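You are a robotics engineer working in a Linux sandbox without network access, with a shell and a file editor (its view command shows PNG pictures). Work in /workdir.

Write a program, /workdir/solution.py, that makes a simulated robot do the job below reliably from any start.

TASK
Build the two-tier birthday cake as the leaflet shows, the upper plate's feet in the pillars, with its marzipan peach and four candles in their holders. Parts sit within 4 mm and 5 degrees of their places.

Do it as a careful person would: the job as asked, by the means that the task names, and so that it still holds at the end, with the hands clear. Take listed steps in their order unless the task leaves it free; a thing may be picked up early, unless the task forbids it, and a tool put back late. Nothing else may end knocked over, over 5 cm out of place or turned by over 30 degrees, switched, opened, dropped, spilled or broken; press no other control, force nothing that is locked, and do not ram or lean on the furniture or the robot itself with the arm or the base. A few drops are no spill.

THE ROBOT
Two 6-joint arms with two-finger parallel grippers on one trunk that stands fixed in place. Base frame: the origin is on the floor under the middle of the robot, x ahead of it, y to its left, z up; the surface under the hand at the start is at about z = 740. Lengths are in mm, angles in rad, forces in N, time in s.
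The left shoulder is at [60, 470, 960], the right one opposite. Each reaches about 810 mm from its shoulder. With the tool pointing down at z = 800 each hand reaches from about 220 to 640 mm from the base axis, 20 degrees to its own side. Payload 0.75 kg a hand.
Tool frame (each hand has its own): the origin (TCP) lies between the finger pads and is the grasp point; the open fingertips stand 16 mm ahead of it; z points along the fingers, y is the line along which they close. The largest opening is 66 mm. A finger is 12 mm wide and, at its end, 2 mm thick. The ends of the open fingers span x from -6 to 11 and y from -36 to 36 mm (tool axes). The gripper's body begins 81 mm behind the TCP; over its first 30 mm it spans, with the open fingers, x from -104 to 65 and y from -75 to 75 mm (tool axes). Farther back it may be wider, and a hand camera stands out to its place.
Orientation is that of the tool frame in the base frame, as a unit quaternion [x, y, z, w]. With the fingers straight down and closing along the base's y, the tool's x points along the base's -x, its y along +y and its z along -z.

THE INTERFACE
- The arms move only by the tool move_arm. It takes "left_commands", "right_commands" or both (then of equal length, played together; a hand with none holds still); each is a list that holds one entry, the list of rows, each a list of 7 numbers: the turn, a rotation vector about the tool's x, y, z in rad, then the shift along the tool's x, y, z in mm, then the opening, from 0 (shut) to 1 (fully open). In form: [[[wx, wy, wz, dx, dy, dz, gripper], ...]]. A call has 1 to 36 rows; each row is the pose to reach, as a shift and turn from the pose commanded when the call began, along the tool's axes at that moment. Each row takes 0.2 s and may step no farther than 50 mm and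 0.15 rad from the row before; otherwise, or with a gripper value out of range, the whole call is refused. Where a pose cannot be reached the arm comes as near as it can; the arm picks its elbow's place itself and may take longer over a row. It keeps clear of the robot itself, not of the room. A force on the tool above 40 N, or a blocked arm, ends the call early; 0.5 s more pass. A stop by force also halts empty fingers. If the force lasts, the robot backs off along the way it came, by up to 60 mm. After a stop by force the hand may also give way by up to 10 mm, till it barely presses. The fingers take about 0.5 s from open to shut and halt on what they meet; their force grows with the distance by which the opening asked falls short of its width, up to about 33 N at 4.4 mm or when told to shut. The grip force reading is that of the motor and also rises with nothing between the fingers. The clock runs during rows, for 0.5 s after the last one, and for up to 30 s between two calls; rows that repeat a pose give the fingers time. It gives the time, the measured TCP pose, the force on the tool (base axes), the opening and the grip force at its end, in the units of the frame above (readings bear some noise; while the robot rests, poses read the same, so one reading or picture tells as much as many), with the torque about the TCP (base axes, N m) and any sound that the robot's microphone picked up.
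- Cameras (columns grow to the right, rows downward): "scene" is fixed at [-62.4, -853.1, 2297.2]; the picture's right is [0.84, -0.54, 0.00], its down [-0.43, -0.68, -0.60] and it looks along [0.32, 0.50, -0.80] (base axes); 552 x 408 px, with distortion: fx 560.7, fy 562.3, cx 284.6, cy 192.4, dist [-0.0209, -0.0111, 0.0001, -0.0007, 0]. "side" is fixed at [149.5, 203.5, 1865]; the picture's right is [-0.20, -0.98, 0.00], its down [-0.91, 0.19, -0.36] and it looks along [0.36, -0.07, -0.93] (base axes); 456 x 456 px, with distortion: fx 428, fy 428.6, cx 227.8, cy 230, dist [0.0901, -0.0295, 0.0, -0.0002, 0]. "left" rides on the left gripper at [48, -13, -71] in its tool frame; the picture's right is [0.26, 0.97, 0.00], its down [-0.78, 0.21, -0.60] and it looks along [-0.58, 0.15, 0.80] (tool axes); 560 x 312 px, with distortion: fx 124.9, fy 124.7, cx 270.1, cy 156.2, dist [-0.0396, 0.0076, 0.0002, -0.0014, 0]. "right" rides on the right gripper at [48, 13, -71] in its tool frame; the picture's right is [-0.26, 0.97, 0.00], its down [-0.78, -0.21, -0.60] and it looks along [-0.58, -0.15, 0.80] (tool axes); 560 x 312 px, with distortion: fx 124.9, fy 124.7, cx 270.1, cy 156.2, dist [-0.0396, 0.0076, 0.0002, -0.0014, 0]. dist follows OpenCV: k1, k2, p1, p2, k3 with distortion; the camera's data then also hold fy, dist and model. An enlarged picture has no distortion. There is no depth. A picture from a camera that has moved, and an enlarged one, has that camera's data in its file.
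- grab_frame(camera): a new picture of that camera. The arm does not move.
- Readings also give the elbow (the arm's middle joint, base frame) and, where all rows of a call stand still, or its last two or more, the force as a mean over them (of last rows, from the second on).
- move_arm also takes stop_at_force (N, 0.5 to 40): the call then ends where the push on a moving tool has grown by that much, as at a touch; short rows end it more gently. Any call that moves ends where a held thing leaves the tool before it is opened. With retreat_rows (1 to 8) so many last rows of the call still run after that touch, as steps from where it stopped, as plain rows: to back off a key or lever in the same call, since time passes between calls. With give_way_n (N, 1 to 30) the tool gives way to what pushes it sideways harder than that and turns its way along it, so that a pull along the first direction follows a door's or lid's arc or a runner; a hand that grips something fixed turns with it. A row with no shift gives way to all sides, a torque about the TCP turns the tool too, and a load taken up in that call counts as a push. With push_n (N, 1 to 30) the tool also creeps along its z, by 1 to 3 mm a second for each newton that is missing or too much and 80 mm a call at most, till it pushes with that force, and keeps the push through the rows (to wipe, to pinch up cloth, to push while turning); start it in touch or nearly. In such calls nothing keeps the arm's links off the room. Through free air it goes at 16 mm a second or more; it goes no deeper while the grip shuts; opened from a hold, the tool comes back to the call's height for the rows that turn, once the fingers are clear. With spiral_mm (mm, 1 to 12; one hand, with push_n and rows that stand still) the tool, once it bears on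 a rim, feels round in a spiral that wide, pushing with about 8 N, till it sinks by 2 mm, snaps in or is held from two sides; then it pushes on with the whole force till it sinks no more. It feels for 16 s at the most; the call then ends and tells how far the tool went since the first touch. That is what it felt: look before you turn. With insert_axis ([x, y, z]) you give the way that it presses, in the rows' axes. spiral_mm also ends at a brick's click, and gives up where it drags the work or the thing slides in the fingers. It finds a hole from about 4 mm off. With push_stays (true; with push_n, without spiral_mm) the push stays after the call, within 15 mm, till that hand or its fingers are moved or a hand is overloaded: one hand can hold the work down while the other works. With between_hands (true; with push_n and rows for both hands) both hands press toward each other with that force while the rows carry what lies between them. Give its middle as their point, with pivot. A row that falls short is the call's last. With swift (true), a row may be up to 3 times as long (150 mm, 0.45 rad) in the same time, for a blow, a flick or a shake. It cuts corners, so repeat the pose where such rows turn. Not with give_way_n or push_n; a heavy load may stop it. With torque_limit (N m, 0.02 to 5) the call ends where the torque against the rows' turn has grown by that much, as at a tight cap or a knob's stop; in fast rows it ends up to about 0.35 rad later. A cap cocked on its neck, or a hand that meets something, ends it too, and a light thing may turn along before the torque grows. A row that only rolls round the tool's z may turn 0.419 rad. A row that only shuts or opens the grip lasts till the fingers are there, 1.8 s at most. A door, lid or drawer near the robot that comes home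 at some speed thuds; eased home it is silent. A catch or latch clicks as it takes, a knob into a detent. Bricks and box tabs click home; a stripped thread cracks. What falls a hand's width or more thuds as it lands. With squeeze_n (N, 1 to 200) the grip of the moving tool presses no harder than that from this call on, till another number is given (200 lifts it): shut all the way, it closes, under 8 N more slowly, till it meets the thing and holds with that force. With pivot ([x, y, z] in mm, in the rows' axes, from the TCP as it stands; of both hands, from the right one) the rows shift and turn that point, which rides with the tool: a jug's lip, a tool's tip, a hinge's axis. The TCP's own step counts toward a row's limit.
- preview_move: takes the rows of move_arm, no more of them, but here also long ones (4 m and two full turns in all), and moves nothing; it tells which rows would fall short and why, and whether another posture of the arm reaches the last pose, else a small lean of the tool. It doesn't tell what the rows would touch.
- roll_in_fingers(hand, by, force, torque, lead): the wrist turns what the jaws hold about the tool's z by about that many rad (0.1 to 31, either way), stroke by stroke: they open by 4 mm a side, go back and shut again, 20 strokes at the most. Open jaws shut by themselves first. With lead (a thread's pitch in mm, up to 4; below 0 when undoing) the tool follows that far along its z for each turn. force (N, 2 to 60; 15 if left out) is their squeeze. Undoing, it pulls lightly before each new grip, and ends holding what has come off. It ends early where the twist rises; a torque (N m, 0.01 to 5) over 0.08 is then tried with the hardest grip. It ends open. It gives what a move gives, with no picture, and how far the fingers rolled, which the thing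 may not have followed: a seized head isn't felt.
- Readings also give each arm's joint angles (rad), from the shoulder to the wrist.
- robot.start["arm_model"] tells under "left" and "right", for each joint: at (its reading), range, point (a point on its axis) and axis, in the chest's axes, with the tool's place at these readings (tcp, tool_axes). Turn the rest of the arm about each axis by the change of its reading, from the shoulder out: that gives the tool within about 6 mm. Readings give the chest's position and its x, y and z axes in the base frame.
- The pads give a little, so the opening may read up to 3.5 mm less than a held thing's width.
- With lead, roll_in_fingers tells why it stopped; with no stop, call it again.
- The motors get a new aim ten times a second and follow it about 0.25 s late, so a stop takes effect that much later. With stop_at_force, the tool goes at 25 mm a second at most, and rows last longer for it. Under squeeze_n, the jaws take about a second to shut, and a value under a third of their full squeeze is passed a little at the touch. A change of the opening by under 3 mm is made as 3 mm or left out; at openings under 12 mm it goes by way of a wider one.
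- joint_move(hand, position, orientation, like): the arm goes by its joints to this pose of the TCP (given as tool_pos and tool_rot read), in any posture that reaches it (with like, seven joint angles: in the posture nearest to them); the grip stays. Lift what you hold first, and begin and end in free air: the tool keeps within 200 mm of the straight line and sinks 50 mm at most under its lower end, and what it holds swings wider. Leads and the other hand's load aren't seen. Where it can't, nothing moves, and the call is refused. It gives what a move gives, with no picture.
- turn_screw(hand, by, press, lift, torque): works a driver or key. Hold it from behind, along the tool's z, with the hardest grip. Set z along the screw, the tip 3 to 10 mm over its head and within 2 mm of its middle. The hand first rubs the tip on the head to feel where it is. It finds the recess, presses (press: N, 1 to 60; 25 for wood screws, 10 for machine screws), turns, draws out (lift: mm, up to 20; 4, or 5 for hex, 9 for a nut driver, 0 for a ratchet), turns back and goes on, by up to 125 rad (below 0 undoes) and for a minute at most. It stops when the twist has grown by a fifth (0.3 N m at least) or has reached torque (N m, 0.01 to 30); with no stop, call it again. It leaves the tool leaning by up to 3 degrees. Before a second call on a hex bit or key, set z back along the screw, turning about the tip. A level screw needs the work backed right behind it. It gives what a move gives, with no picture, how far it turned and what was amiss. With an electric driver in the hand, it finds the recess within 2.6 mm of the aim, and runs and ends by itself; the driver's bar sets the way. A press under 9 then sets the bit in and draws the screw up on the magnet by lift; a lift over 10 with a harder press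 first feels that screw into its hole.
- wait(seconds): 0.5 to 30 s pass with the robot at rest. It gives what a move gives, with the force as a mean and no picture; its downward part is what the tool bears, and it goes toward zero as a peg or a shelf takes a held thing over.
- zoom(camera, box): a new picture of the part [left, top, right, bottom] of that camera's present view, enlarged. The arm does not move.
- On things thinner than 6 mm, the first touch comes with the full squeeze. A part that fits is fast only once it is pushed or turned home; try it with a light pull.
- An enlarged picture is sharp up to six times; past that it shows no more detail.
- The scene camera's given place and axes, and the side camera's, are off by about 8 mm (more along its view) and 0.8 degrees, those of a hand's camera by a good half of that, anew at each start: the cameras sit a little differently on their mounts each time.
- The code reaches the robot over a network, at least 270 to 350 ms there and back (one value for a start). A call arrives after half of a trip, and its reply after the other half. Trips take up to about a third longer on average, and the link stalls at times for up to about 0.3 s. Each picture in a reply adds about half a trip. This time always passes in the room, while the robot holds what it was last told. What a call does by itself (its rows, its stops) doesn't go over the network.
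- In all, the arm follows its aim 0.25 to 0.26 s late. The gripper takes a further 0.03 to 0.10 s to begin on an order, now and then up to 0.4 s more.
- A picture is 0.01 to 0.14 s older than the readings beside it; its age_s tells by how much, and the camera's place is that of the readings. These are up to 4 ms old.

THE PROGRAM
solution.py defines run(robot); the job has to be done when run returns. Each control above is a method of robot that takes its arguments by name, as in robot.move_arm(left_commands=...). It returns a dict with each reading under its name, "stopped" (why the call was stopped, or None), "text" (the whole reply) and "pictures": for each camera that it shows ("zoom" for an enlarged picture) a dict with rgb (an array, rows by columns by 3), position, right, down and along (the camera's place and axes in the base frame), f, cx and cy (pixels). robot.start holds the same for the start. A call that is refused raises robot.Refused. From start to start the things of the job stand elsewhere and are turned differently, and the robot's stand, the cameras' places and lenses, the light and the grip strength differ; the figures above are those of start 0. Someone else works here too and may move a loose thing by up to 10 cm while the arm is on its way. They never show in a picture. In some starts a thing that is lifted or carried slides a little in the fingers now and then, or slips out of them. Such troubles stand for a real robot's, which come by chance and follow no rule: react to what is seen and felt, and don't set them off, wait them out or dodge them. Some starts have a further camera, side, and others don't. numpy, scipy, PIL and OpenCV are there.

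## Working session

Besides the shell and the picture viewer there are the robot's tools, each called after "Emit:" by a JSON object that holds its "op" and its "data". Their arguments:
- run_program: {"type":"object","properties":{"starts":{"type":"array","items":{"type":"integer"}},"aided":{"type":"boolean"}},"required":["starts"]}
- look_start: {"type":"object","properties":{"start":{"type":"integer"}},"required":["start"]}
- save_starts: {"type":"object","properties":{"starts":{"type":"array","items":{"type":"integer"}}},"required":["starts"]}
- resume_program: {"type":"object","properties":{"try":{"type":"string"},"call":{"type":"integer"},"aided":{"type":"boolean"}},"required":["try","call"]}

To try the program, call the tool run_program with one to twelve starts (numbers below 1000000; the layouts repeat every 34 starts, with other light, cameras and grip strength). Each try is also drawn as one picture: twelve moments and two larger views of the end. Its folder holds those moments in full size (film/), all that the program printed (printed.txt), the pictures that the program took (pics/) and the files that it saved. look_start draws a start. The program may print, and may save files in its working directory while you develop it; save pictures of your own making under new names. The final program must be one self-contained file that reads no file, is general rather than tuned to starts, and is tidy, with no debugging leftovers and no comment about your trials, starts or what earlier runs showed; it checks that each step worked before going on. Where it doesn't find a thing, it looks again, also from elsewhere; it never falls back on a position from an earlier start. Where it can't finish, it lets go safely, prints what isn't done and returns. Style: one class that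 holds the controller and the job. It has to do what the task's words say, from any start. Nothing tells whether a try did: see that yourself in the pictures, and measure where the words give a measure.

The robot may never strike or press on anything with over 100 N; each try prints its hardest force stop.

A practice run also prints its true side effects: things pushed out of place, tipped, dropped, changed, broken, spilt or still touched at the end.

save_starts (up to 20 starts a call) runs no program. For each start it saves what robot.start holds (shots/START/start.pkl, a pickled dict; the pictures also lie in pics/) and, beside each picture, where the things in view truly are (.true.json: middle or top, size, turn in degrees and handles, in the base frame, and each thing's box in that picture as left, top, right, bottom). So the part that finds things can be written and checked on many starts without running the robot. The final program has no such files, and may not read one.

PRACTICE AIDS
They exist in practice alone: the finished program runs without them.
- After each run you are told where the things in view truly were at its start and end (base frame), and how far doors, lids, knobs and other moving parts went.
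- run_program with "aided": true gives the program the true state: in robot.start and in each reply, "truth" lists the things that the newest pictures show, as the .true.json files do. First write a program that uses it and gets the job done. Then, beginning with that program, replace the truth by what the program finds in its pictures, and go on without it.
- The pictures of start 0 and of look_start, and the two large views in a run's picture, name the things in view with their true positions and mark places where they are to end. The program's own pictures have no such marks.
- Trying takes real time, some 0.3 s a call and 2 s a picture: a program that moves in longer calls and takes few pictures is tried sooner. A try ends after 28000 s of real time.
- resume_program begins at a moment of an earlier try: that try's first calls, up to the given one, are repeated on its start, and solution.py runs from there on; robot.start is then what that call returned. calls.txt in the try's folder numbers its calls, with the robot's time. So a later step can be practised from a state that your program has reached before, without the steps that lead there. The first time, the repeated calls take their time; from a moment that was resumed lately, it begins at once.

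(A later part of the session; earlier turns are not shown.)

Emit:
{"op": "run_program", "data": {"starts": [117,118,119,120,121,122,123,124,125,126,127,128]}}

```text
start 117: the program ran to its end; ended at 1449 s after 1215 calls; force stops 0; side effects: none; picture: runs/054_start117/film.png
truly, at the start (base frame, mm): cake pillar middle [418.0, 304.0, 803.0], turned -83.0 degrees; cake pillar middle [425.0, 255.0, 803.0], turned -83.0 degrees; cake pillar middle [468.0, 311.0, 803.0], turned -83.0 degrees; cake pillar middle [474.0, 261.0, 803.0], turned -83.0 degrees; small cake middle [562.0, 446.0, 804.0], turned -76.0 degrees; candle holder middle [569.0, -248.0, 763.0], turned -39.0 degrees; candle holder middle [573.0, -372.0, 748.0], turned 16.0 degrees; candle holder middle [416.0, -47.0, 748.0], turned 173.0 degrees; birthday candle middle [626.0, -184.0, 776.0], turned -73.0 degrees; candle holder middle [471.0, -81.0, 748.0], turned 16.0 degrees; birthday candle middle [639.0, -227.0, 776.0], turned -73.0 degrees; marzipan peach middle [478.0, -277.0, 749.0], turned -79.0 degrees; peach wedge middle [523.0, -705.0, 751.0], turned 0.0 degrees; peach wedge middle [523.0, -760.0, 751.0], turned 4.0 degrees; peach wedge middle [523.0, -815.0, 751.0], turned -6.0 degrees; peach wedge middle [523.0, -870.0, 751.0], turned 3.0 degrees
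truly, at the end (base frame, mm): cake pillar middle [621.0, 37.0, 815.0], turned -71.0 degrees; cake pillar middle [621.0, 122.0, 815.0], turned -88.0 degrees; cake pillar middle [536.0, 122.0, 815.0], turned 19.0 degrees; cake pillar middle [537.0, 37.0, 815.0], turned -158.0 degrees; small cake middle [579.0, 80.0, 891.0], turned -89.0 degrees; candle holder middle [548.0, 79.0, 917.0], turned -14.0 degrees; birthday candle middle [548.0, 79.0, 952.0], turned -59.0 degrees; candle holder middle [578.0, 110.0, 917.0], turned 25.0 degrees; birthday candle middle [578.0, 110.0, 952.0], turned -66.0 degrees; candle holder middle [610.0, 80.0, 917.0], turned 28.0 degrees; birthday candle middle [580.0, 49.0, 952.0], turned -18.0 degrees; candle holder middle [580.0, 49.0, 917.0], turned 149.0 degrees; birthday candle middle [610.0, 80.0, 952.0], turned -71.0 degrees; marzipan peach middle [579.0, 80.0, 923.0], turned 69.0 degrees; pillar block middle [446.0, 283.0, 760.0], turned -82.0 degrees; wooden riser middle [563.0, 447.0, 763.0], turned -75.0 degrees
The cake is built.

start 118: the program ran to its end; ended at 1919 s after 1461 calls; force stops 0; side effects: none; picture: runs/054_start118/film.png
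truly, at the start (base frame, mm): cake pillar middle [362.0, 299.0, 803.0], turned -84.0 degrees; cake pillar middle [367.0, 250.0, 803.0], turned -84.0 degrees; cake pillar middle [411.0, 305.0, 803.0], turned -84.0 degrees; cake pillar middle [416.0, 255.0, 803.0], turned -84.0 degrees; small cake middle [511.0, 448.0, 804.0], turned -56.0 degrees; candle holder middle [527.0, -360.0, 748.0], turned -78.0 degrees; candle holder middle [396.0, -292.0, 748.0], turned 102.0 degrees; candle holder middle [535.0, -63.0, 748.0], turned -91.0 degrees; candle holder middle [382.0, -3.0, 748.0], turned 146.0 degrees; marzipan peach middle [437.0, -65.0, 749.0], turned -171.0 degrees; pillar block middle [389.0, 277.0, 760.0], turned -84.0 degrees; candle block middle [524.0, -201.0, 753.0], turned -71.0 degrees; large cake middle [529.0, 80.0, 781.0], turned -90.0 degrees; wooden riser middle [511.0, 448.0, 762.0], turned -56.0 degrees
truly, at the end (base frame, mm): cake pillar middle [572.0, 123.0, 815.0], turned -27.0 degrees; cake pillar middle [488.0, 37.0, 815.0], turned -89.0 degrees; cake pillar middle [573.0, 38.0, 815.0], turned -61.0 degrees; cake pillar middle [487.0, 122.0, 815.0], turned -63.0 degrees; small cake middle [529.0, 79.0, 891.0], turned -89.0 degrees; candle holder middle [528.0, 110.0, 917.0], turned 1.0 degrees; birthday candle middle [561.0, 79.0, 952.0], turned -40.0 degrees; candle holder middle [530.0, 48.0, 917.0], turned 142.0 degrees; birthday candle middle [530.0, 48.0, 952.0], turned -59.0 degrees; candle holder middle [498.0, 78.0, 917.0], turned -142.0 degrees; birthday candle middle [528.0, 110.0, 952.0], turned -26.0 degrees; candle holder middle [561.0, 79.0, 917.0], turned 16.0 degrees; birthday candle middle [498.0, 78.0, 952.0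], turned -50.0 degrees; marzipan peach middle [529.0, 79.0, 923.0], turned 8.0 degrees; pillar block middle [389.0, 277.0, 760.0], turned -84.0 degrees; wooden riser middle [512.0, 449.0, 763.0], turned -56.0 degrees
Setback: the right hand missed the holder.
Setback: the candle does not go into its seat.
The cake is built.

start 119: the program ran to its end; ended at 1655 s after 1326 calls; force stops 0; side effects: none; picture: runs/054_start119/film.png
truly, at the start (base frame, mm): cake pillar middle [419.0, 289.0, 803.0], turned -91.0 degrees; cake pillar middle [418.0, 239.0, 803.0], turned -91.0 degrees; cake pillar middle [469.0, 288.0, 803.0], turned -91.0 degrees; cake pillar middle [468.0, 238.0, 803.0], turned -91.0 degrees; small cake middle [673.0, 316.0, 804.0], turned -118.0 degrees; candle holder middle [550.0, -96.0, 748.0], turned 170.0 degrees; birthday candle middle [509.0, -113.0, 776.0], turned -90.0 degrees; candle holder middle [402.0, -64.0, 748.0], turned -13.0 degrees; birthday candle middle [509.0, -158.0, 776.0], turned -90.0 degrees; candle holder middle [553.0, -280.0, 748.0], turned -86.0 degrees; birthday candle middle [509.0, -203.0, 776.0], turned -90.0 degrees; candle holder middle [505.0, -331.0, 748.0], turned -55.0 degrees; birthday candle middle [509.0, -248.0, 776.0], turned -90.0 degrees; marzipan peach middle [553.0, -455.0, 749.0], turned 108.0 degrees; large cake middle [529.0, 80.0, 781.0], turned -90.0 degrees; pillar block middle [443.0, 263.0, 760.0], turned -91.0 degrees
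truly, at the end (base frame, mm): cake pillar middle [487.0, 37.0, 815.0], turned -63.0 degrees; cake pillar middle [487.0, 122.0, 815.0], turned -67.0 degrees; cake pillar middle [572.0, 38.0, 815.0], turned -45.0 degrees; cake pillar middle [572.0, 122.0, 815.0], turned -60.0 degrees; small cake middle [530.0, 80.0, 891.0], turned -89.0 degrees; candle holder middle [500.0, 79.0, 917.0], turned 90.0 degrees; birthday candle middle [561.0, 81.0, 952.0], turned -59.0 degrees; candle holder middle [561.0, 81.0, 917.0], turned 23.0 degrees; birthday candle middle [530.0, 49.0, 952.0], turned -66.0 degrees; candle holder middle [530.0, 110.0, 917.0], turned -1.0 degrees; birthday candle middle [530.0, 110.0, 952.0], turned -48.0 degrees; candle holder middle [530.0, 49.0, 917.0], turned 160.0 degrees; birthday candle middle [500.0, 79.0, 952.0], turned -161.0 degrees; marzipan peach middle [530.0, 79.0, 923.0], turned 104.0 degrees; pillar block middle [443.0, 263.0, 760.0], turned -91.0 degrees; candle block middle [485.0, -199.0, 753.0], turned -90.0 degrees
The cake is built.

start 120: the program ran to its end; ended at 1648 s after 1325 calls; force stops 0; side effects: none; picture: runs/054_start120/film.png
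truly, at the start (base frame, mm): cake pillar middle [476.0, 265.0, 803.0], turned -79.0 degrees; cake pillar middle [485.0, 216.0, 803.0], turned -79.0 degrees; cake pillar middle [525.0, 275.0, 803.0], turned -79.0 degrees; cake pillar middle [534.0, 225.0, 803.0], turned -79.0 degrees; small cake middle [714.0, 342.0, 804.0], turned -71.0 degrees; candle holder middle [471.0, -218.0, 748.0], turned -23.0 degrees; birthday candle middle [553.0, -184.0, 776.0], turned -95.0 degrees; candle holder middle [676.0, -147.0, 748.0], turned 176.0 degrees; birthday candle middle [549.0, -229.0, 776.0], turned -95.0 degrees; candle holder middle [409.0, -179.0, 748.0], turned -90.0 degrees; birthday candle middle [546.0, -274.0, 776.0], turned -95.0 degrees; candle holder middle [421.0, -120.0, 748.0], turned 31.0 degrees; birthday candle middle [542.0, -319.0, 776.0], turned -95.0 degrees; marzipan peach middle [714.0, -227.0, 753.0], turned -118.0 degrees; pillar block middle [505.0, 245.0, 760.0], turned -79.0 degrees; large cake middle [579.0, 30.0, 781.0], turned -90.0 degrees
truly, at the end (base frame, mm): cake pillar middle [537.0, 73.0, 815.0], turned -92.0 degrees; cake pillar middle [622.0, -12.0, 815.0], turned -104.0 degrees; cake pillar middle [537.0, -12.0, 815.0], turned -50.0 degrees; cake pillar middle [621.0, 72.0, 815.0], turned -158.0 degrees; small cake middle [580.0, 29.0, 891.0], turned -90.0 degrees; candle holder middle [580.0, 61.0, 917.0], turned 8.0 degrees; birthday candle middle [611.0, 29.0, 952.0], turned -56.0 degrees; candle holder middle [549.0, 29.0, 917.0], turned 57.0 degrees; birthday candle middle [579.0, -1.0, 952.0], turned -61.0 degrees; candle holder middle [580.0, -1.0, 917.0], turned 161.0 degrees; birthday candle middle [580.0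, 61.0, 952.0], turned -53.0 degrees; candle holder middle [611.0, 29.0, 917.0], turned 42.0 degrees; birthday candle middle [549.0, 29.0, 952.0], turned -57.0 degrees; marzipan peach middle [579.0, 29.0, 923.0], turned -109.0 degrees; pillar block middle [505.0, 246.0, 760.0], turned -79.0 degrees; candle block middle [523.0, -268.0, 753.0], turned -96.0 degrees
The cake is built.

start 121: the program ran to its end; ended at 1711 s after 1272 calls; force stops 0; side effects: none; picture: runs/054_start121/film.png
truly, at the start (base frame, mm): cake pillar middle [431.0, 328.0, 803.0], turned -84.0 degrees; cake pillar middle [436.0, 278.0, 803.0], turned -84.0 degrees; cake pillar middle [481.0, 333.0, 803.0], turned -84.0 degrees; cake pillar middle [486.0, 284.0, 803.0], turned -84.0 degrees; small cake middle [716.0, 435.0, 804.0], turned -107.0 degrees; candle holder middle [613.0, -215.0, 748.0], turned 103.0 degrees; birthday candle middle [547.0, -114.0, 776.0], turned -92.0 degrees; candle holder middle [426.0, -83.0, 747.0], turned -122.0 degrees; birthday candle middle [546.0, -159.0, 776.0], turned -92.0 degrees; candle holder middle [435.0, 17.0, 748.0], turned -153.0 degrees; birthday candle middle [545.0, -204.0, 776.0], turned -92.0 degrees; candle holder middle [646.0, -152.0, 748.0], turned 166.0 degrees; birthday candle middle [543.0, -249.0, 776.0], turned -92.0 degrees; marzipan peach middle [436.0, -106.0, 749.0], turned 151.0 degrees; peach wedge middle [523.0, -705.0, 751.0], turned 0.0 degrees; peach wedge middle [523.0, -760.0, 751.0], turned 4.0 degrees
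truly, at the end (base frame, mm): cake pillar middle [537.0, 38.0, 815.0], turned -48.0 degrees; cake pillar middle [537.0, 123.0, 815.0], turned -49.0 degrees; cake pillar middle [622.0, 37.0, 815.0], turned -35.0 degrees; cake pillar middle [621.0, 123.0, 815.0], turned -49.0 degrees; small cake middle [580.0, 80.0, 891.0], turned -90.0 degrees; candle holder middle [580.0, 112.0, 917.0], turned -12.0 degrees; birthday candle middle [580.0, 49.0, 952.0], turned -75.0 degrees; candle holder middle [611.0, 80.0, 917.0], turned 112.0 degrees; birthday candle middle [612.0, 80.0, 952.0], turned -43.0 degrees; candle holder middle [580.0, 49.0, 917.0], turned 172.0 degrees; birthday candle middle [580.0, 112.0, 952.0], turned -51.0 degrees; candle holder middle [549.0, 80.0, 917.0], turned 70.0 degrees; birthday candle middle [549.0, 80.0, 952.0], turned -4.0 degrees; marzipan peach middle [580.0, 81.0, 923.0], turned -75.0 degrees; pillar block middle [458.0, 305.0, 760.0], turned -83.0 degrees; candle block middle [519.0, -202.0, 753.0], turned -92.0 degrees
The cake is built.

start 122: the program ran to its end; ended at 1810 s after 1404 calls; force stops 2, the hardest at 57 N; side effects: none; picture: runs/054_start122/film.png
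truly, at the start (base frame, mm): cake pillar middle [428.0, 344.0, 803.0], turned -117.0 degrees; cake pillar middle [405.0, 300.0, 803.0], turned -117.0 degrees; cake pillar middle [472.0, 321.0, 803.0], turned -117.0 degrees; cake pillar middle [449.0, 277.0, 803.0], turned -117.0 degrees; small cake middle [635.0, 451.0, 804.0], turned -58.0 degrees; candle holder middle [603.0, -272.0, 748.0], turned 136.0 degrees; birthday candle middle [509.0, -113.0, 776.0], turned -90.0 degrees; candle holder middle [556.0, -157.0, 748.0], turned 124.0 degrees; birthday candle middle [509.0, -158.0, 776.0], turned -90.0 degrees; candle holder middle [410.0, -287.0, 747.0], turned 175.0 degrees; birthday candle middle [509.0, -203.0, 776.0], turned -90.0 degrees; candle holder middle [386.0, -240.0, 748.0], turned -21.0 degrees; birthday candle middle [509.0, -248.0, 776.0], turned -90.0 degrees; marzipan peach middle [419.0, -223.0, 761.0], turned -27.0 degrees; pillar block middle [439.0, 311.0, 760.0], turned -117.0 degrees; candle block middle [484.0, -200.0, 753.0], turned -90.0 degrees
truly, at the end (base frame, mm): cake pillar middle [486.0, 122.0, 815.0], turned -91.0 degrees; cake pillar middle [571.0, 37.0, 815.0], turned 154.0 degrees; cake pillar middle [486.0, 37.0, 815.0], turned 104.0 degrees; cake pillar middle [571.0, 122.0, 815.0], turned -93.0 degrees; small cake middle [528.0, 78.0, 891.0], turned -90.0 degrees; candle holder middle [528.0, 109.0, 917.0], turned -5.0 degrees; birthday candle middle [529.0, 47.0, 952.0], turned -72.0 degrees; candle holder middle [497.0, 79.0, 917.0], turned 56.0 degrees; birthday candle middle [560.0, 78.0, 952.0], turned -33.0 degrees; candle holder middle [529.0, 47.0, 917.0], turned -63.0 degrees; birthday candle middle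 [528.0, 109.0, 952.0], turned -34.0 degrees; candle holder middle [560.0, 79.0, 917.0], turned 15.0 degrees; birthday candle middle [497.0, 79.0, 952.0], turned -51.0 degrees; marzipan peach middle [529.0, 78.0, 923.0], turned 70.0 degrees; pillar block middle [440.0, 313.0, 760.0], turned -118.0 degrees; candle block middle [486.0, -199.0, 753.0], turned -90.0 degrees
Setback: the right hand missed the holder.
The cake is built.

start 123: the program ran to its end; ended at 3959 s after 2803 calls; force stops 2, the hardest at 40 N; side effects: none; picture: runs/054_start123/film.png
truly, at the start (base frame, mm): cake pillar middle [447.0, 313.0, 803.0], turned -80.0 degrees; cake pillar middle [456.0, 263.0, 803.0], turned -80.0 degrees; cake pillar middle [497.0, 321.0, 803.0], turned -80.0 degrees; cake pillar middle [505.0, 272.0, 803.0], turned -80.0 degrees; small cake middle [525.0, 452.0, 804.0], turned -96.0 degrees; candle holder middle [435.0, -56.0, 748.0], turned 99.0 degrees; birthday candle middle [506.0, -110.0, 776.0], turned -91.0 degrees; candle holder middle [367.0, -64.0, 748.0], turned 23.0 degrees; birthday candle middle [505.0, -155.0, 776.0], turned -91.0 degrees; candle holder middle [616.0, -142.0, 748.0], turned 119.0 degrees; birthday candle middle [505.0, -200.0, 776.0], turned -91.0 degrees; candle holder middle [577.0, -220.0, 748.0], turned -84.0 degrees; birthday candle middle [504.0, -245.0, 776.0], turned -91.0 degrees; marzipan peach middle [413.0, -139.0, 761.0], turned 176.0 degrees; candle block middle [480.0, -198.0, 753.0], turned -91.0 degrees; large cake middle [529.0, 80.0, 781.0], turned -90.0 degrees
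truly, at the end (base frame, mm): cake pillar middle [572.0, 38.0, 815.0], turned -48.0 degrees; cake pillar middle [571.0, 123.0, 815.0], turned 16.0 degrees; cake pillar middle [487.0, 122.0, 815.0], turned 3.0 degrees; cake pillar middle [487.0, 38.0, 815.0], turned -172.0 degrees; small cake middle [529.0, 81.0, 891.0], turned -89.0 degrees; candle holder middle [435.0, -56.0, 748.0], turned 99.0 degrees; birthday candle middle [506.0, -110.0, 776.0], turned -91.0 degrees; candle holder middle [560.0, 82.0, 917.0], turned 32.0 degrees; birthday candle middle [505.0, -155.0, 776.0], turned -91.0 degrees; candle holder middle [616.0, -142.0, 748.0], turned 119.0 degrees; birthday candle middle [505.0, -200.0, 776.0], turned -91.0 degrees; candle holder middle [276.0, 34.0, 747.0], turned 153.0 degrees; birthday candle middle [504.0, -245.0, 776.0], turned -91.0 degrees; marzipan peach middle [529.0, 82.0, 923.0], turned 144.0 degrees; pillar block middle [477.0, 292.0, 760.0], turned -81.0 degrees; wooden riser middle [527.0, 451.0, 763.0], turned -95.0 degrees
Setback: the pillar does not go into its seat.
Setback: the right hand missed the peach.
Setback: the holder does not go into its seat.
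Setback: the holder does not go into its seat.
Setback: the holder does not go into its seat.
Setback: the holder can't be made out in the hand.
Setback: the holder can't be made out in the hand.
Setback: the holder can't be made out in the hand.
Setback: the holder slipped out of the right hand.
Setback: the right hand missed the holder.
Setback: the right hand missed the holder.
Setback: the right hand missed the holder.
Setback: the right hand missed the holder.
Setback: the holder slipped out of the right hand.
Setback: the right hand missed the holder.
Setback: the right hand missed the holder.
Setback: the right hand missed the holder.
Setback: the right hand missed the holder.
Setback: the holder does not go into its seat.
Setback: the holder does not go into its seat.
Setback: the holder does not go into its seat.
Setback: the right hand missed the holder.
Setback: the right hand missed the holder.
Setback: the right hand missed the holder.
Setback: the right hand missed the holder.
Setback: the holder does not go into its seat.
Setback: the holder does not go into its seat.
Setback: the holder does not go into its seat.
Setback: the right hand missed the holder.
Setback: the right hand missed the holder.
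Not in place: holder, candle.

start 124: the program ran to its end; ended at 1719 s after 1323 calls; force stops 0; side effects: none; picture: runs/054_start124/film.png
truly, at the start (base frame, mm): cake pillar middle [514.0, 303.0, 803.0], turned -94.0 degrees; cake pillar middle [511.0, 253.0, 803.0], turned -94.0 degrees; cake pillar middle [564.0, 300.0, 803.0], turned -94.0 degrees; cake pillar middle [561.0, 250.0, 803.0], turned -94.0 degrees; small cake middle [438.0, 464.0, 804.0], turned -115.0 degrees; candle holder middle [362.0, -165.0, 748.0], turned 95.0 degrees; birthday candle middle [492.0, -127.0, 776.0], turned -87.0 degrees; candle holder middle [600.0, -218.0, 748.0], turned -26.0 degrees; birthday candle middle [494.0, -172.0, 776.0], turned -87.0 degrees; candle holder middle [616.0, -85.0, 748.0], turned -19.0 degrees; birthday candle middle [497.0, -217.0, 776.0], turned -87.0 degrees; candle holder middle [380.0, -48.0, 748.0], turned 69.0 degrees; birthday candle middle [499.0, -262.0, 776.0], turned -87.0 degrees; marzipan peach middle [533.0, -265.0, 749.0], turned -134.0 degrees; candle block middle [471.0, -216.0, 753.0], turned -87.0 degrees; large cake middle [529.0, 80.0, 781.0], turned -90.0 degrees
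truly, at the end (base frame, mm): cake pillar middle [572.0, 37.0, 815.0], turned -72.0 degrees; cake pillar middle [572.0, 122.0, 815.0], turned 21.0 degrees; cake pillar middle [487.0, 122.0, 815.0], turned -3.0 degrees; cake pillar middle [487.0, 37.0, 815.0], turned 168.0 degrees; small cake middle [529.0, 78.0, 891.0], turned -180.0 degrees; candle holder middle [529.0, 109.0, 917.0], turned 14.0 degrees; birthday candle middle [561.0, 78.0, 952.0], turned -12.0 degrees; candle holder middle [529.0, 47.0, 917.0], turned 161.0 degrees; birthday candle middle [529.0, 47.0, 952.0], turned -54.0 degrees; candle holder middle [498.0, 78.0, 917.0], turned 101.0 degrees; birthday candle middle [530.0, 109.0, 952.0], turned -35.0 degrees; candle holder middle [561.0, 78.0, 917.0], turned -21.0 degrees; birthday candle middle [498.0, 78.0, 952.0], turned -161.0 degrees; marzipan peach middle [529.0, 78.0, 923.0], turned 78.0 degrees; wooden riser middle [438.0, 464.0, 763.0], turned -115.0 degrees; candle block middle [468.0, -216.0, 753.0], turned -88.0 degrees
The cake is built.

start 125: the program ran to its end; ended at 1626 s after 1246 calls; force stops 0; side effects: none; picture: runs/054_start125/film.png
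truly, at the start (base frame, mm): cake pillar middle [396.0, 247.0, 803.0], turned -82.0 degrees; cake pillar middle [402.0, 198.0, 803.0], turned -82.0 degrees; cake pillar middle [445.0, 254.0, 803.0], turned -82.0 degrees; cake pillar middle [452.0, 204.0, 803.0], turned -82.0 degrees; small cake middle [504.0, 401.0, 804.0], turned -55.0 degrees; candle holder middle [418.0, -310.0, 748.0], turned -164.0 degrees; birthday candle middle [509.0, -163.0, 776.0], turned -90.0 degrees; candle holder middle [561.0, -243.0, 748.0], turned 46.0 degrees; birthday candle middle [509.0, -208.0, 776.0], turned -90.0 degrees; candle holder middle [369.0, -37.0, 748.0], turned -164.0 degrees; birthday candle middle [509.0, -253.0, 776.0], turned -90.0 degrees; candle holder middle [366.0, -209.0, 748.0], turned 46.0 degrees; birthday candle middle [509.0, -298.0, 776.0], turned -90.0 degrees; marzipan peach middle [646.0, -338.0, 757.0], turned -169.0 degrees; pillar block middle [424.0, 226.0, 760.0], turned -82.0 degrees; large cake middle [529.0, 30.0, 781.0], turned -90.0 degrees
truly, at the end (base frame, mm): cake pillar middle [572.0, -13.0, 815.0], turned -65.0 degrees; cake pillar middle [572.0, 72.0, 815.0], turned -97.0 degrees; cake pillar middle [487.0, 72.0, 815.0], turned 2.0 degrees; cake pillar middle [487.0, -13.0, 815.0], turned -146.0 degrees; small cake middle [530.0, 29.0, 891.0], turned -90.0 degrees; candle holder middle [500.0, 30.0, 917.0], turned 111.0 degrees; birthday candle middle [562.0, 29.0, 952.0], turned -60.0 degrees; candle holder middle [530.0, 61.0, 917.0], turned -26.0 degrees; birthday candle middle [531.0, -2.0, 952.0], turned -68.0 degrees; candle holder middle [562.0, 29.0, 917.0], turned -2.0 degrees; birthday candle middle [530.0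, 61.0, 952.0], turned -49.0 degrees; candle holder middle [530.0, -2.0, 917.0], turned 140.0 degrees; birthday candle middle [500.0, 29.0, 952.0], turned -61.0 degrees; marzipan peach middle [530.0, 30.0, 923.0], turned -145.0 degrees; wooden riser middle [505.0, 402.0, 763.0], turned -55.0 degrees; pillar block middle [423.0, 225.0, 760.0], turned -82.0 degrees
The cake is built.

start 126: the program ran to its end; ended at 1570 s after 1240 calls; force stops 0; side effects: none; picture: runs/054_start126/film.png
truly, at the start (base frame, mm): cake pillar middle [519.0, 247.0, 803.0], turned -97.0 degrees; cake pillar middle [513.0, 197.0, 803.0], turned -97.0 degrees; cake pillar middle [569.0, 241.0, 803.0], turned -97.0 degrees; cake pillar middle [562.0, 191.0, 803.0], turned -97.0 degrees; small cake middle [632.0, 410.0, 804.0], turned -125.0 degrees; candle holder middle [462.0, -387.0, 747.0], turned 16.0 degrees; birthday candle middle [505.0, -163.0, 776.0], turned -90.0 degrees; candle holder middle [355.0, -209.0, 748.0], turned -114.0 degrees; birthday candle middle [505.0, -208.0, 776.0], turned -90.0 degrees; candle holder middle [568.0, -336.0, 748.0], turned 75.0 degrees; birthday candle middle [504.0, -253.0, 776.0], turned -90.0 degrees; candle holder middle [536.0, -352.0, 748.0], turned 29.0 degrees; birthday candle middle [504.0, -298.0, 776.0], turned -90.0 degrees; marzipan peach middle [527.0, -485.0, 749.0], turned -21.0 degrees; large cake middle [529.0, 30.0, 781.0], turned -90.0 degrees; pillar block middle [541.0, 219.0, 760.0], turned -97.0 degrees
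truly, at the end (base frame, mm): cake pillar middle [486.0, 72.0, 815.0], turned -91.0 degrees; cake pillar middle [571.0, -13.0, 815.0], turned -108.0 degrees; cake pillar middle [486.0, -12.0, 815.0], turned -89.0 degrees; cake pillar middle [572.0, 72.0, 815.0], turned 172.0 degrees; small cake middle [528.0, 30.0, 891.0], turned 179.0 degrees; candle holder middle [527.0, -1.0, 917.0], turned -160.0 degrees; birthday candle middle [560.0, 29.0, 952.0], turned -60.0 degrees; candle holder middle [559.0, 29.0, 917.0], turned -178.0 degrees; birthday candle middle [527.0, -1.0, 952.0], turned -67.0 degrees; candle holder middle [529.0, 60.0, 917.0], turned 1.0 degrees; birthday candle middle [528.0, 60.0, 952.0], turned -51.0 degrees; candle holder middle [497.0, 31.0, 917.0], turned 80.0 degrees; birthday candle middle [497.0, 31.0, 952.0], turned -180.0 degrees; marzipan peach middle [528.0, 30.0, 923.0], turned -69.0 degrees; candle block middle [477.0, -250.0, 753.0], turned -91.0 degrees; pillar block middle [538.0, 220.0, 760.0], turned -97.0 degrees
The cake is built.

start 127: the program ran to its end; ended at 1761 s after 1378 calls; force stops 0; side effects: none; picture: runs/054_start127/film.png
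truly, at the start (base frame, mm): cake pillar middle [509.0, 262.0, 803.0], turned -97.0 degrees; cake pillar middle [504.0, 212.0, 803.0], turned -97.0 degrees; cake pillar middle [559.0, 256.0, 803.0], turned -97.0 degrees; cake pillar middle [553.0, 206.0, 803.0], turned -97.0 degrees; small cake middle [629.0, 398.0, 804.0], turned -87.0 degrees; candle holder middle [474.0, -139.0, 748.0], turned -4.0 degrees; candle holder middle [539.0, -126.0, 748.0], turned 101.0 degrees; candle holder middle [420.0, -58.0, 748.0], turned -148.0 degrees; birthday candle middle [559.0, -253.0, 776.0], turned -90.0 degrees; candle holder middle [499.0, -413.0, 748.0], turned -166.0 degrees; birthday candle middle [559.0, -298.0, 776.0], turned -90.0 degrees; marzipan peach middle [705.0, -277.0, 755.0], turned -101.0 degrees; peach wedge middle [523.0, -755.0, 751.0], turned 0.0 degrees; peach wedge middle [523.0, -810.0, 751.0], turned 4.0 degrees; peach wedge middle [523.0, -865.0, 751.0], turned -6.0 degrees; pillar block middle [531.0, 234.0, 760.0], turned -97.0 degrees
truly, at the end (base frame, mm): cake pillar middle [621.0, -13.0, 815.0], turned -28.0 degrees; cake pillar middle [622.0, 72.0, 815.0], turned -75.0 degrees; cake pillar middle [536.0, 72.0, 815.0], turned -6.0 degrees; cake pillar middle [536.0, -13.0, 815.0], turned -164.0 degrees; small cake middle [579.0, 28.0, 891.0], turned -90.0 degrees; candle holder middle [580.0, 59.0, 917.0], turned -2.0 degrees; birthday candle middle [610.0, 28.0, 952.0], turned -59.0 degrees; candle holder middle [549.0, 29.0, 917.0], turned 60.0 degrees; birthday candle middle [580.0, -3.0, 952.0], turned -67.0 degrees; candle holder middle [610.0, 28.0, 917.0], turned 30.0 degrees; birthday candle middle [580.0, 59.0,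 952.0], turned -55.0 degrees; candle holder middle [580.0, -3.0, 917.0], turned -180.0 degrees; birthday candle middle [548.0, 29.0, 952.0], turned -58.0 degrees; marzipan peach middle [579.0, 28.0, 923.0], turned 103.0 degrees; candle block middle [533.0, -253.0, 753.0], turned -90.0 degrees; pillar block middle [532.0, 234.0, 760.0], turned -97.0 degrees
Setback: the candle does not go into its seat.
The cake is built.

start 128: the program ran to its end; ended at 1801 s after 1411 calls; force stops 0; side effects: none; picture: runs/054_start128/film.png
truly, at the start (base frame, mm): cake pillar middle [460.0, 241.0, 803.0], turned -59.0 degrees; cake pillar middle [485.0, 198.0, 803.0], turned -59.0 degrees; cake pillar middle [503.0, 266.0, 803.0], turned -59.0 degrees; cake pillar middle [528.0, 223.0, 803.0], turned -59.0 degrees; small cake middle [561.0, 407.0, 804.0], turned -84.0 degrees; candle holder middle [602.0, -194.0, 748.0], turned -3.0 degrees; birthday candle middle [543.0, -130.0, 776.0], turned -90.0 degrees; candle holder middle [571.0, -283.0, 748.0], turned 1.0 degrees; birthday candle middle [543.0, -175.0, 776.0], turned -90.0 degrees; candle holder middle [415.0, -282.0, 748.0], turned 90.0 degrees; birthday candle middle [542.0, -220.0, 776.0], turned -90.0 degrees; candle holder middle [661.0, -293.0, 748.0], turned 52.0 degrees; birthday candle middle [542.0, -265.0, 776.0], turned -90.0 degrees; marzipan peach middle [413.0, -136.0, 749.0], turned -55.0 degrees; candle block middle [517.0, -217.0, 753.0], turned -90.0 degrees; pillar block middle [494.0, 232.0, 760.0], turned -59.0 degrees
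truly, at the end (base frame, mm): cake pillar middle [622.0, -12.0, 815.0], turned -60.0 degrees; cake pillar middle [622.0, 72.0, 815.0], turned -77.0 degrees; cake pillar middle [537.0, 72.0, 815.0], turned 0.0 degrees; cake pillar middle [537.0, -13.0, 815.0], turned -159.0 degrees; small cake middle [580.0, 30.0, 891.0], turned -90.0 degrees; candle holder middle [580.0, -1.0, 917.0], turned 154.0 degrees; birthday candle middle [612.0, 30.0, 952.0], turned -67.0 degrees; candle holder middle [550.0, 30.0, 917.0], turned 50.0 degrees; birthday candle middle [580.0, -1.0, 952.0], turned -66.0 degrees; candle holder middle [612.0, 30.0, 917.0], turned 30.0 degrees; birthday candle middle [581.0, 60.0, 952.0], turned -39.0 degrees; candle holder middle [581.0, 61.0, 917.0], turned -16.0 degrees; birthday candle middle [549.0, 30.0, 952.0], turned -61.0 degrees; marzipan peach middle [580.0, 30.0, 923.0], turned -179.0 degrees; wooden riser middle [563.0, 407.0, 763.0], turned -84.0 degrees; pillar block middle [493.0, 233.0, 760.0], turned -59.0 degrees
Setback: the pillar does not go into its seat.
The cake is built.
```

```bash
cd /workdir; ls runs/054_start123 runs/054_start123/pics | head -30; ls runs/054_start123/pics | wc -l; head -c 1500 runs/054_start123/calls.txt; cat mk.py dev.py lg.sh fits.py show.py
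```

```text
runs/054_start123:
calls.txt
film
film.png
pics
printed.txt
solution.py

runs/054_start123/pics:
000_left.json
000_left.png
000_right.json
000_right.png
000_scene.json
000_scene.png
000_side.json
000_side.png
013_zoom.json
013_zoom.png
014_zoom.json
014_zoom.png
015_zoom.json
015_zoom.png
016_zoom.json
016_zoom.png
017_zoom.json
017_zoom.png
019_zoom.json
019_zoom.png
024_zoom.json
758
1 1.4 s joint_move
2 2.6 s joint_move
3 4.0 s joint_move
4 5.4 s joint_move
5 6.8 s joint_move
6 7.9 s joint_move
7 9.3 s joint_move
8 10.7 s joint_move
9 12.0 s joint_move
10 13.2 s joint_move
11 13.5 s zoom
12 14.2 s zoom
13 14.7 s zoom
14 15.4 s zoom
15 16.0 s zoom
16 16.7 s zoom
17 18.6 s joint_move
18 20.3 s joint_move
19 21.3 s joint_move
20 21.7 s zoom
21 23.5 s joint_move
22 24.8 s joint_move
23 25.9 s joint_move
24 26.3 s zoom
25 28.2 s joint_move
26 29.6 s joint_move
27 30.7 s joint_move
28 31.1 s zoom
29 32.8 s joint_move
30 34.1 s joint_move
31 35.3 s joint_move
32 35.6 s zoom
33 37.2 s joint_move
34 38.6 s joint_move
35 39.8 s joint_move
36 40.1 s zoom
37 42.0 s joint_move
38 43.8 s joint_move
39 45.0 s joint_move
40 45.4 s zoom
41 47.1 s joint_move
42 48.7 s joint_move
43 49.8 s joint_move
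44 50.1 s zoom
45 51.8 s joint_move
46 53.2 s joint_move
47 54.3 s joint_move
48 54.6 s zoom
49 56.3 s joint_move
50 57.8 s joint_move
51 58.9 s joint_move
52 59.1 s zoom
53 60.8 s joint_move
54 62.3 s joint_move
55 63.3 s joint_move
56 63.7 s zoom
57 65.7 s joint_move
58 67.4 s joint_move
59 68.5 s joint_move
60 68.8 s zoom
61 70.7 s joint_move
62 72.2 s joint_move
63 73.3 s joint_move
64 73.6 s zoom
65 75.8 s joint_move
66 77.1 s joint_move
67 78.2 s joint_move
68 78.6 s zoom
69 80.4 s joint_move
70 81.8 s joint_move
71 82.9 s joint_move
72 83.2 s zoom
73 85.3 s joint_move
74 86.9 s joint_move
75 88.0 s joint_move
76 88.5 s zoom
77 90.8 s joint_move
78 93.0 s joint_move
79 9import sys
st=repr(sys.argv[1]+'.pkl') if sys.argv[1]!='-' else 'None';extra=sys.argv[3] if len(sys.argv)>3 else 's.go()'
open('/workdir/solution.py','w').write(f'''import sys,os,contextlib; sys.path.insert(0,'/workdir')
from dev import *
def run(robot):
    with contextlib.redirect_stdout(open('log.txt','w')):
        s=Dev(robot,{st});s.budget={sys.argv[2]};{extra}
    print(*[l for l in open('log.txt') if 'SETBACK' in l or 'Error' in l or 'built' in l or 'Not in' in l])
''')
import sys,pickle,time,traceback,copy,os
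from cake import *
import cake
np.set_printoptions(precision=2,suppress=True,linewidth=200)
R=np.radians
def fmt(F,mid=0): return f"{outward(F,mid*UP).round(1).tolist()} t{np.degrees(angle_between(F[:3,2],UP)):.1f}@{np.degrees(bearing(F[:3,2])):.0f}"
class Count:
    def __init__(s,r,n=0): s.r=r;s.n=n;s.start=r.start;s.Refused=r.Refused
    def __getattr__(s,k):
        def f(**a):
            s.n+=1;r=getattr(s.r,k)(**a)
            if r.get('stopped'): print(f'  #{s.n} STOP',r['stopped'][:110])
            for w in ('thud','click','crack','sound'):
                if w in r['text']: print(f'  #{s.n} SOUND',[l for l in r['text'].split('\n') if w in l][0][:100]);break
            if 'truth' in r: s.truth=r['truth']
            return r
        return f
class Dev(CakeBuilder):
    def __init__(s,robot,run=None):
        if run:
            s.__dict__.update(pickle.load(open(f'/workdir/runs/{run}','rb')));s.robot=Count(robot,s.calls);s.views=[];s.reading=robot.start;s.t0=time.time();s.fits=[];return
        s.t0=time.time();s.views=[];s.tag='';s.fits=[]
        super().__init__(Count(robot))
        s.L,s.R=s.arms['left'],s.arms['right']
    def p(s,*a): print(f'#{getattr(getattr(s,"robot",0),"n",0)} v{len(s.views)}',*a,flush=True)
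    def look(s,*a,**k):
        v=super().look(*a,**k);f=sys._getframe(1)
        while f.f_code.co_name in('both_views','close_views','<listcomp>'): f=f.f_back
        v.id=len(s.views);w=copy.copy(v);w.rgb=v.rgb.round().astype(np.uint8);w.logs=None;w.tag=s.tag or f.f_code.co_name;w.tools={n:s.tool(a) for n,a in s.arms.items()};w.gaps={n:s.gap(a) for n,a in s.arms.items()};s.views.append(w)
        return v
    def both_views(s,*a):
        V=super().both_views(*a)
        for v in V: s.views[v.id].pose=v.pose
        return V
    def adjust(s,S):
        s.mis=super().adjust(S);s.nS=len(S);return s.mis
    def calibrate(s):
        try: super().calibrate()
        finally: s.p('calibrated',s.nS,round(s.mis,2),[s.places[n][:2,3] for n in HOLES])
    def match(s,part,views,frames,*a,**k):
        F,sh=super().match(part,views,frames,*a,**k);m=PARTS[part.kind].middle;f=sys._getframe(1)
        while f.f_code.co_name[0]=='<': f=f.f_back
        s.fits.append((part.kind,[v.id for v in views],F,frames if np.ndim(frames)==2 else None,f.f_code.co_name))
        s.p(f' f{len(s.fits)-1}',f.f_code.co_name,part.kind,fmt(F,m),sh,'d',(outward(F,m*UP)-outward(frames,m*UP)).round(1) if np.ndim(frames)==2 else 'global');return F,sh
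    def track(s,n,*a):
        o=s.places[n]
        try: return super().track(n,*a)
        finally: s.p(' track',n,difference(s.places[n],o)[[0,1,2,5]]*[1,1,1,57.3],last[0])
    def sight_seat(s,k,i):
        o=s.seat(k,i);del hist[:];t=super().sight_seat(k,i);s.p(' seat slid',(s.seat(k,i)-o)[:2,3].round(1),'trims',*t.round(1),np.ravel(hist));return t
    def pick(s,t):
        T=t.part.pose@t.tool
        s.p('PICK',t.part.kind,t.arm.name,fmt(t.part.pose,PARTS[t.part.kind].middle),f'worth {t.worth:.2f} w{t.width} slope {np.degrees(np.arcsin(-T[2,2])):.0f} inpart {np.degrees(np.arcsin(-t.tool[2,2])):.0f} head {np.degrees(bearing(T[:3,2])):.0f} camup {t.tool[2,0]>0}')
        try: super().pick(t)
        finally: s.p(' gap',s.gap(t.arm),s.reading[t.arm.name+'_grip_force'])
    def shove(s,p,w):
        s.p('SHOVE',p.kind,fmt(p.pose,PARTS[p.kind].middle));s.mark();super().shove(p,w)
    def study(s,p):
        if sys._getframe(1).f_code.co_name=='shove': s.p(' pushed to',middle_of(p))
        super().study(p)
    def insert(s,arm,index,Q):
        T=tool_pose(arm,Q[0]);s.p('INSERT',arm.load.kind,index,f'head {np.degrees(bearing(T[:3,2])):.0f}',s.seat(arm.load.kind,index)[:3,3],Q[0])
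        super().insert(arm,index,Q);s.mark()
    def release(s,arm,*a):
        s.p(' release',fmt(s.tool(arm)@arm.load.pose));super().release(arm,*a)
    def glide(s,arm,goal,*a,**k):
        super().glide(arm,goal,*a,**k)
        if k.get('learn')==False or k.get('within',9)<1: s.p('  at',(s.tool(arm)-goal)[:3,3].round(1),np.degrees(norm(difference(goal,s.tool(arm))[3:])).round(1))
    def send(s,arm,c,n=3):
        if n==2: s.p('  split')
        try: super().send(arm,c,n)
        except RuntimeError:
            q=s.joints(arm);P=links(arm,np.linspace(q,c,21))[2][:,:3,3];u=unit(P[-1]-P[0])
            s.p('REFUSED',arm.name,q,'->',c,P[0],P[-1],'sink',round(min(P[0,2],P[-1,2])-P[:,2].min()),'off',round(norm(np.cross(P-P[0],u)).max()),'other',s.joints(s.other(arm)));raise
    def mark(s):
        s.calls=s.robot.n;pickle.dump({k:v for k,v in s.__dict__.items() if k not in('robot','views','fits')},open(f'm{s.calls}.pkl','wb'));s.p('MARK',round(time.time()-s.t0),'s cpu',round(time.process_time()))
    def save(s,name='state.pkl'):
        s.calls=s.robot.n;pickle.dump({k:v for k,v in s.__dict__.items() if k!='robot'},open(name,'wb'))
    def survey(s):
        super().survey();s.p('surveyed',{n:s.places[n][:2,3].round(1).tolist() for n in (*BLOCKS,'leaflet')});s.mark()
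    def plate_way(s,arm):
        w=super().plate_way(arm);s.p('PLATE',w.hand,f'head {np.degrees(bearing(w.side[:3,0])):.0f}->{np.degrees(bearing(w.end[:3,0])):.0f} twist {np.degrees(w.twist):.0f} worth {w.worth:.2f}',w.side[:3,3]);return w
    def clasp_plate(s,arm,side,h,r):
        super().clasp_plate(arm,side,h,r);s.p(' clasp reach',round(r,1),s.gap(arm),s.reading[arm.name+'_grip_force'])
    def sight_plate(s,cam,g,sp):
        F=super().sight_plate(cam,g,sp);s.fits.append(('small cake',[len(s.views)-1],F,None,'plate'));s.p(f' f{len(s.fits)-1} plate',fmt(F,-49),'in tool',inward(s.tool(s.L),outward(F,-49*UP)),difference(F,g)*[1,1,1,57,57,57],last[0]);return F
    def stack(s):
        w=s.stacked();super().stack()
        if not w: s.mark()
    budget=1
    def attempt(s,step,*a):
        try: step(*a);return True
        except (RuntimeError,ValueError,s.robot.Refused) as e:
            s.p('SETBACK',repr(e)[:150],[f.name for f in traceback.extract_tb(e.__traceback__) if 'dev.py' not in f.filename][1:]);s.budget-=1
            s.mark()
            if s.budget<=0: raise SystemExit
    def go(s,f=None):
        try: (f or s.build)()
        except SystemExit: pass
        except Exception: print(traceback.format_exc()[-900:])
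        s.mark();s.save()
last=[0];hist=[];_fit=cake.fit_outline
def _spy(*a,**k):
    r=_fit(*a,**k);last[0]=r[1];hist.append(r[1]);return r
cake.fit_outline=_spy
def quiet():
    "everything goes to log.txt; only the last lines are printed"
    import atexit
    sys.stdout=open('log.txt','w')
def tail():
    sys.stdout.flush();sys.stdout=sys.__stdout__
import inspect as _i,textwrap as _t
def variant(name,a,b):
    src=_t.dedent(_i.getsource(getattr(CakeBuilder,name)));assert a in src;g=dict(vars(cake));exec(src.replace(a,b),g);return g[name]
def once(name,f):
    old=getattr(CakeBuilder,name)
    def w(*a,**k): setattr(CakeBuilder,name,old);return f(*a,**k)
    setattr(CakeBuilder,name,w)
def drills(s):
    k=int(round(s.reading['left_tool_pos'][0]*10))%3;print('DRILL',k)
    if k==0: once('plate_way',variant('plate_way','(0.9 if twist','(-0.9 if twist'))
    if k==1: once('lower_plate',variant('lower_plate','    for height, play in','    load.tries=3;raise RuntimeError("drill")\n    for height, play in'))
def true(s,name='small cake'):
    r=s.robot.r.grab_frame(camera='scene');t=r['truth'];t=t if isinstance(t,list) else list(t.values())
    s.p('TRUE',[x for x in t if name in str(x)[:60]] or str(t)[:300])
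def watch_steps(s):
    for n in ('step','grip'):
        def w(*a,n=n,**k): getattr(CakeBuilder,n)(s,*a,**k);s.p(n,s.tool(a[0])[:3,3],s.gap(a[0]));true(s)
        setattr(Dev,n,lambda self,*a,w=w,**k:w(*a,**k))
def drops(s,table):
    todo=list(table.get(int(os.getcwd().split('start')[-1]),[]));old=CakeBuilder.travel
    def drop(arm,when):
        if arm.load and (arm.load.kind,when) in todo and sys._getframe(2).f_code.co_name=='insert' and len(s.free_seats(arm.load.kind))<4:
            todo.remove((arm.load.kind,when));s.p('DROP',arm.load.kind,when,s.tool(arm)[:3,3]);s.grip(arm,arm.load.width+5);s.grip(arm,0);s.check_move(arm)
    def travel(self,arm,q):
        drop(arm,'a')
        if arm.load and (arm.load.kind,'m') in todo and sys._getframe(1).f_code.co_name=='insert' and len(s.free_seats(arm.load.kind))<4:
            s.glide(arm,shifted(s.tool(arm),[-20,0,75]),stride=50);s.glide(arm,shifted(s.tool(arm),[-70,0,0]),stride=50);drop(arm,'m')
        old(self,arm,q);drop(arm,'b')
    CakeBuilder.travel=travel
#!/bin/bash
# lg.sh RUN FROM TO [grep -v pattern]
awk -v a=$2 -v b=$3 '{n=$1;sub("#","",n); if(n+0>=a && n+0<=b) print}' runs/$1/log.txt | grep -v "split\|MARK${4:+\\|$4}" | sed 's/RuntimeError//; s/ v[0-9]* / /; s/  */ /g' | cut -c1-140
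from off import *
s=load(sys.argv[1]);ims=[];lab=[]
for i in sys.argv[4:]:
    kind,ids,F,F0,tag=s.fits[int(i)]
    for j in ids:
        sh=OUTLINES[kind] if kind in PARTS else np.vstack([OUTLINES['plate']]+[rim(DARK,h,3.9,12) for h in HOLES[kind].points])
        im=draw(s.views[j],sh,F);c=int(np.clip(project(s.views[j],F[:3,3])[0],180,380))
        ims.append(im[:,c-180:c+180]);lab.append(f'f{i} v{j} {tag} {s.views[j].camera}')
mont(ims,int(sys.argv[2]),h=int(sys.argv[3]),labels=lab)
from off import *
s=load(sys.argv[1] if 'start' in sys.argv[1] else sys.argv[1]+'_*');tags=sys.argv[4:]
V=[(i,v) for i,v in enumerate(s.views) if (v.tag in tags or str(i) in tags or (not tags and v.tag!='cal'))]
mont([v.rgb[:,:,::-1].astype(np.uint8).copy() for i,v in V],int(sys.argv[2]),h=int(sys.argv[3]),labels=[f'{i} {v.tag} {v.camera}' for i,v in V])
```

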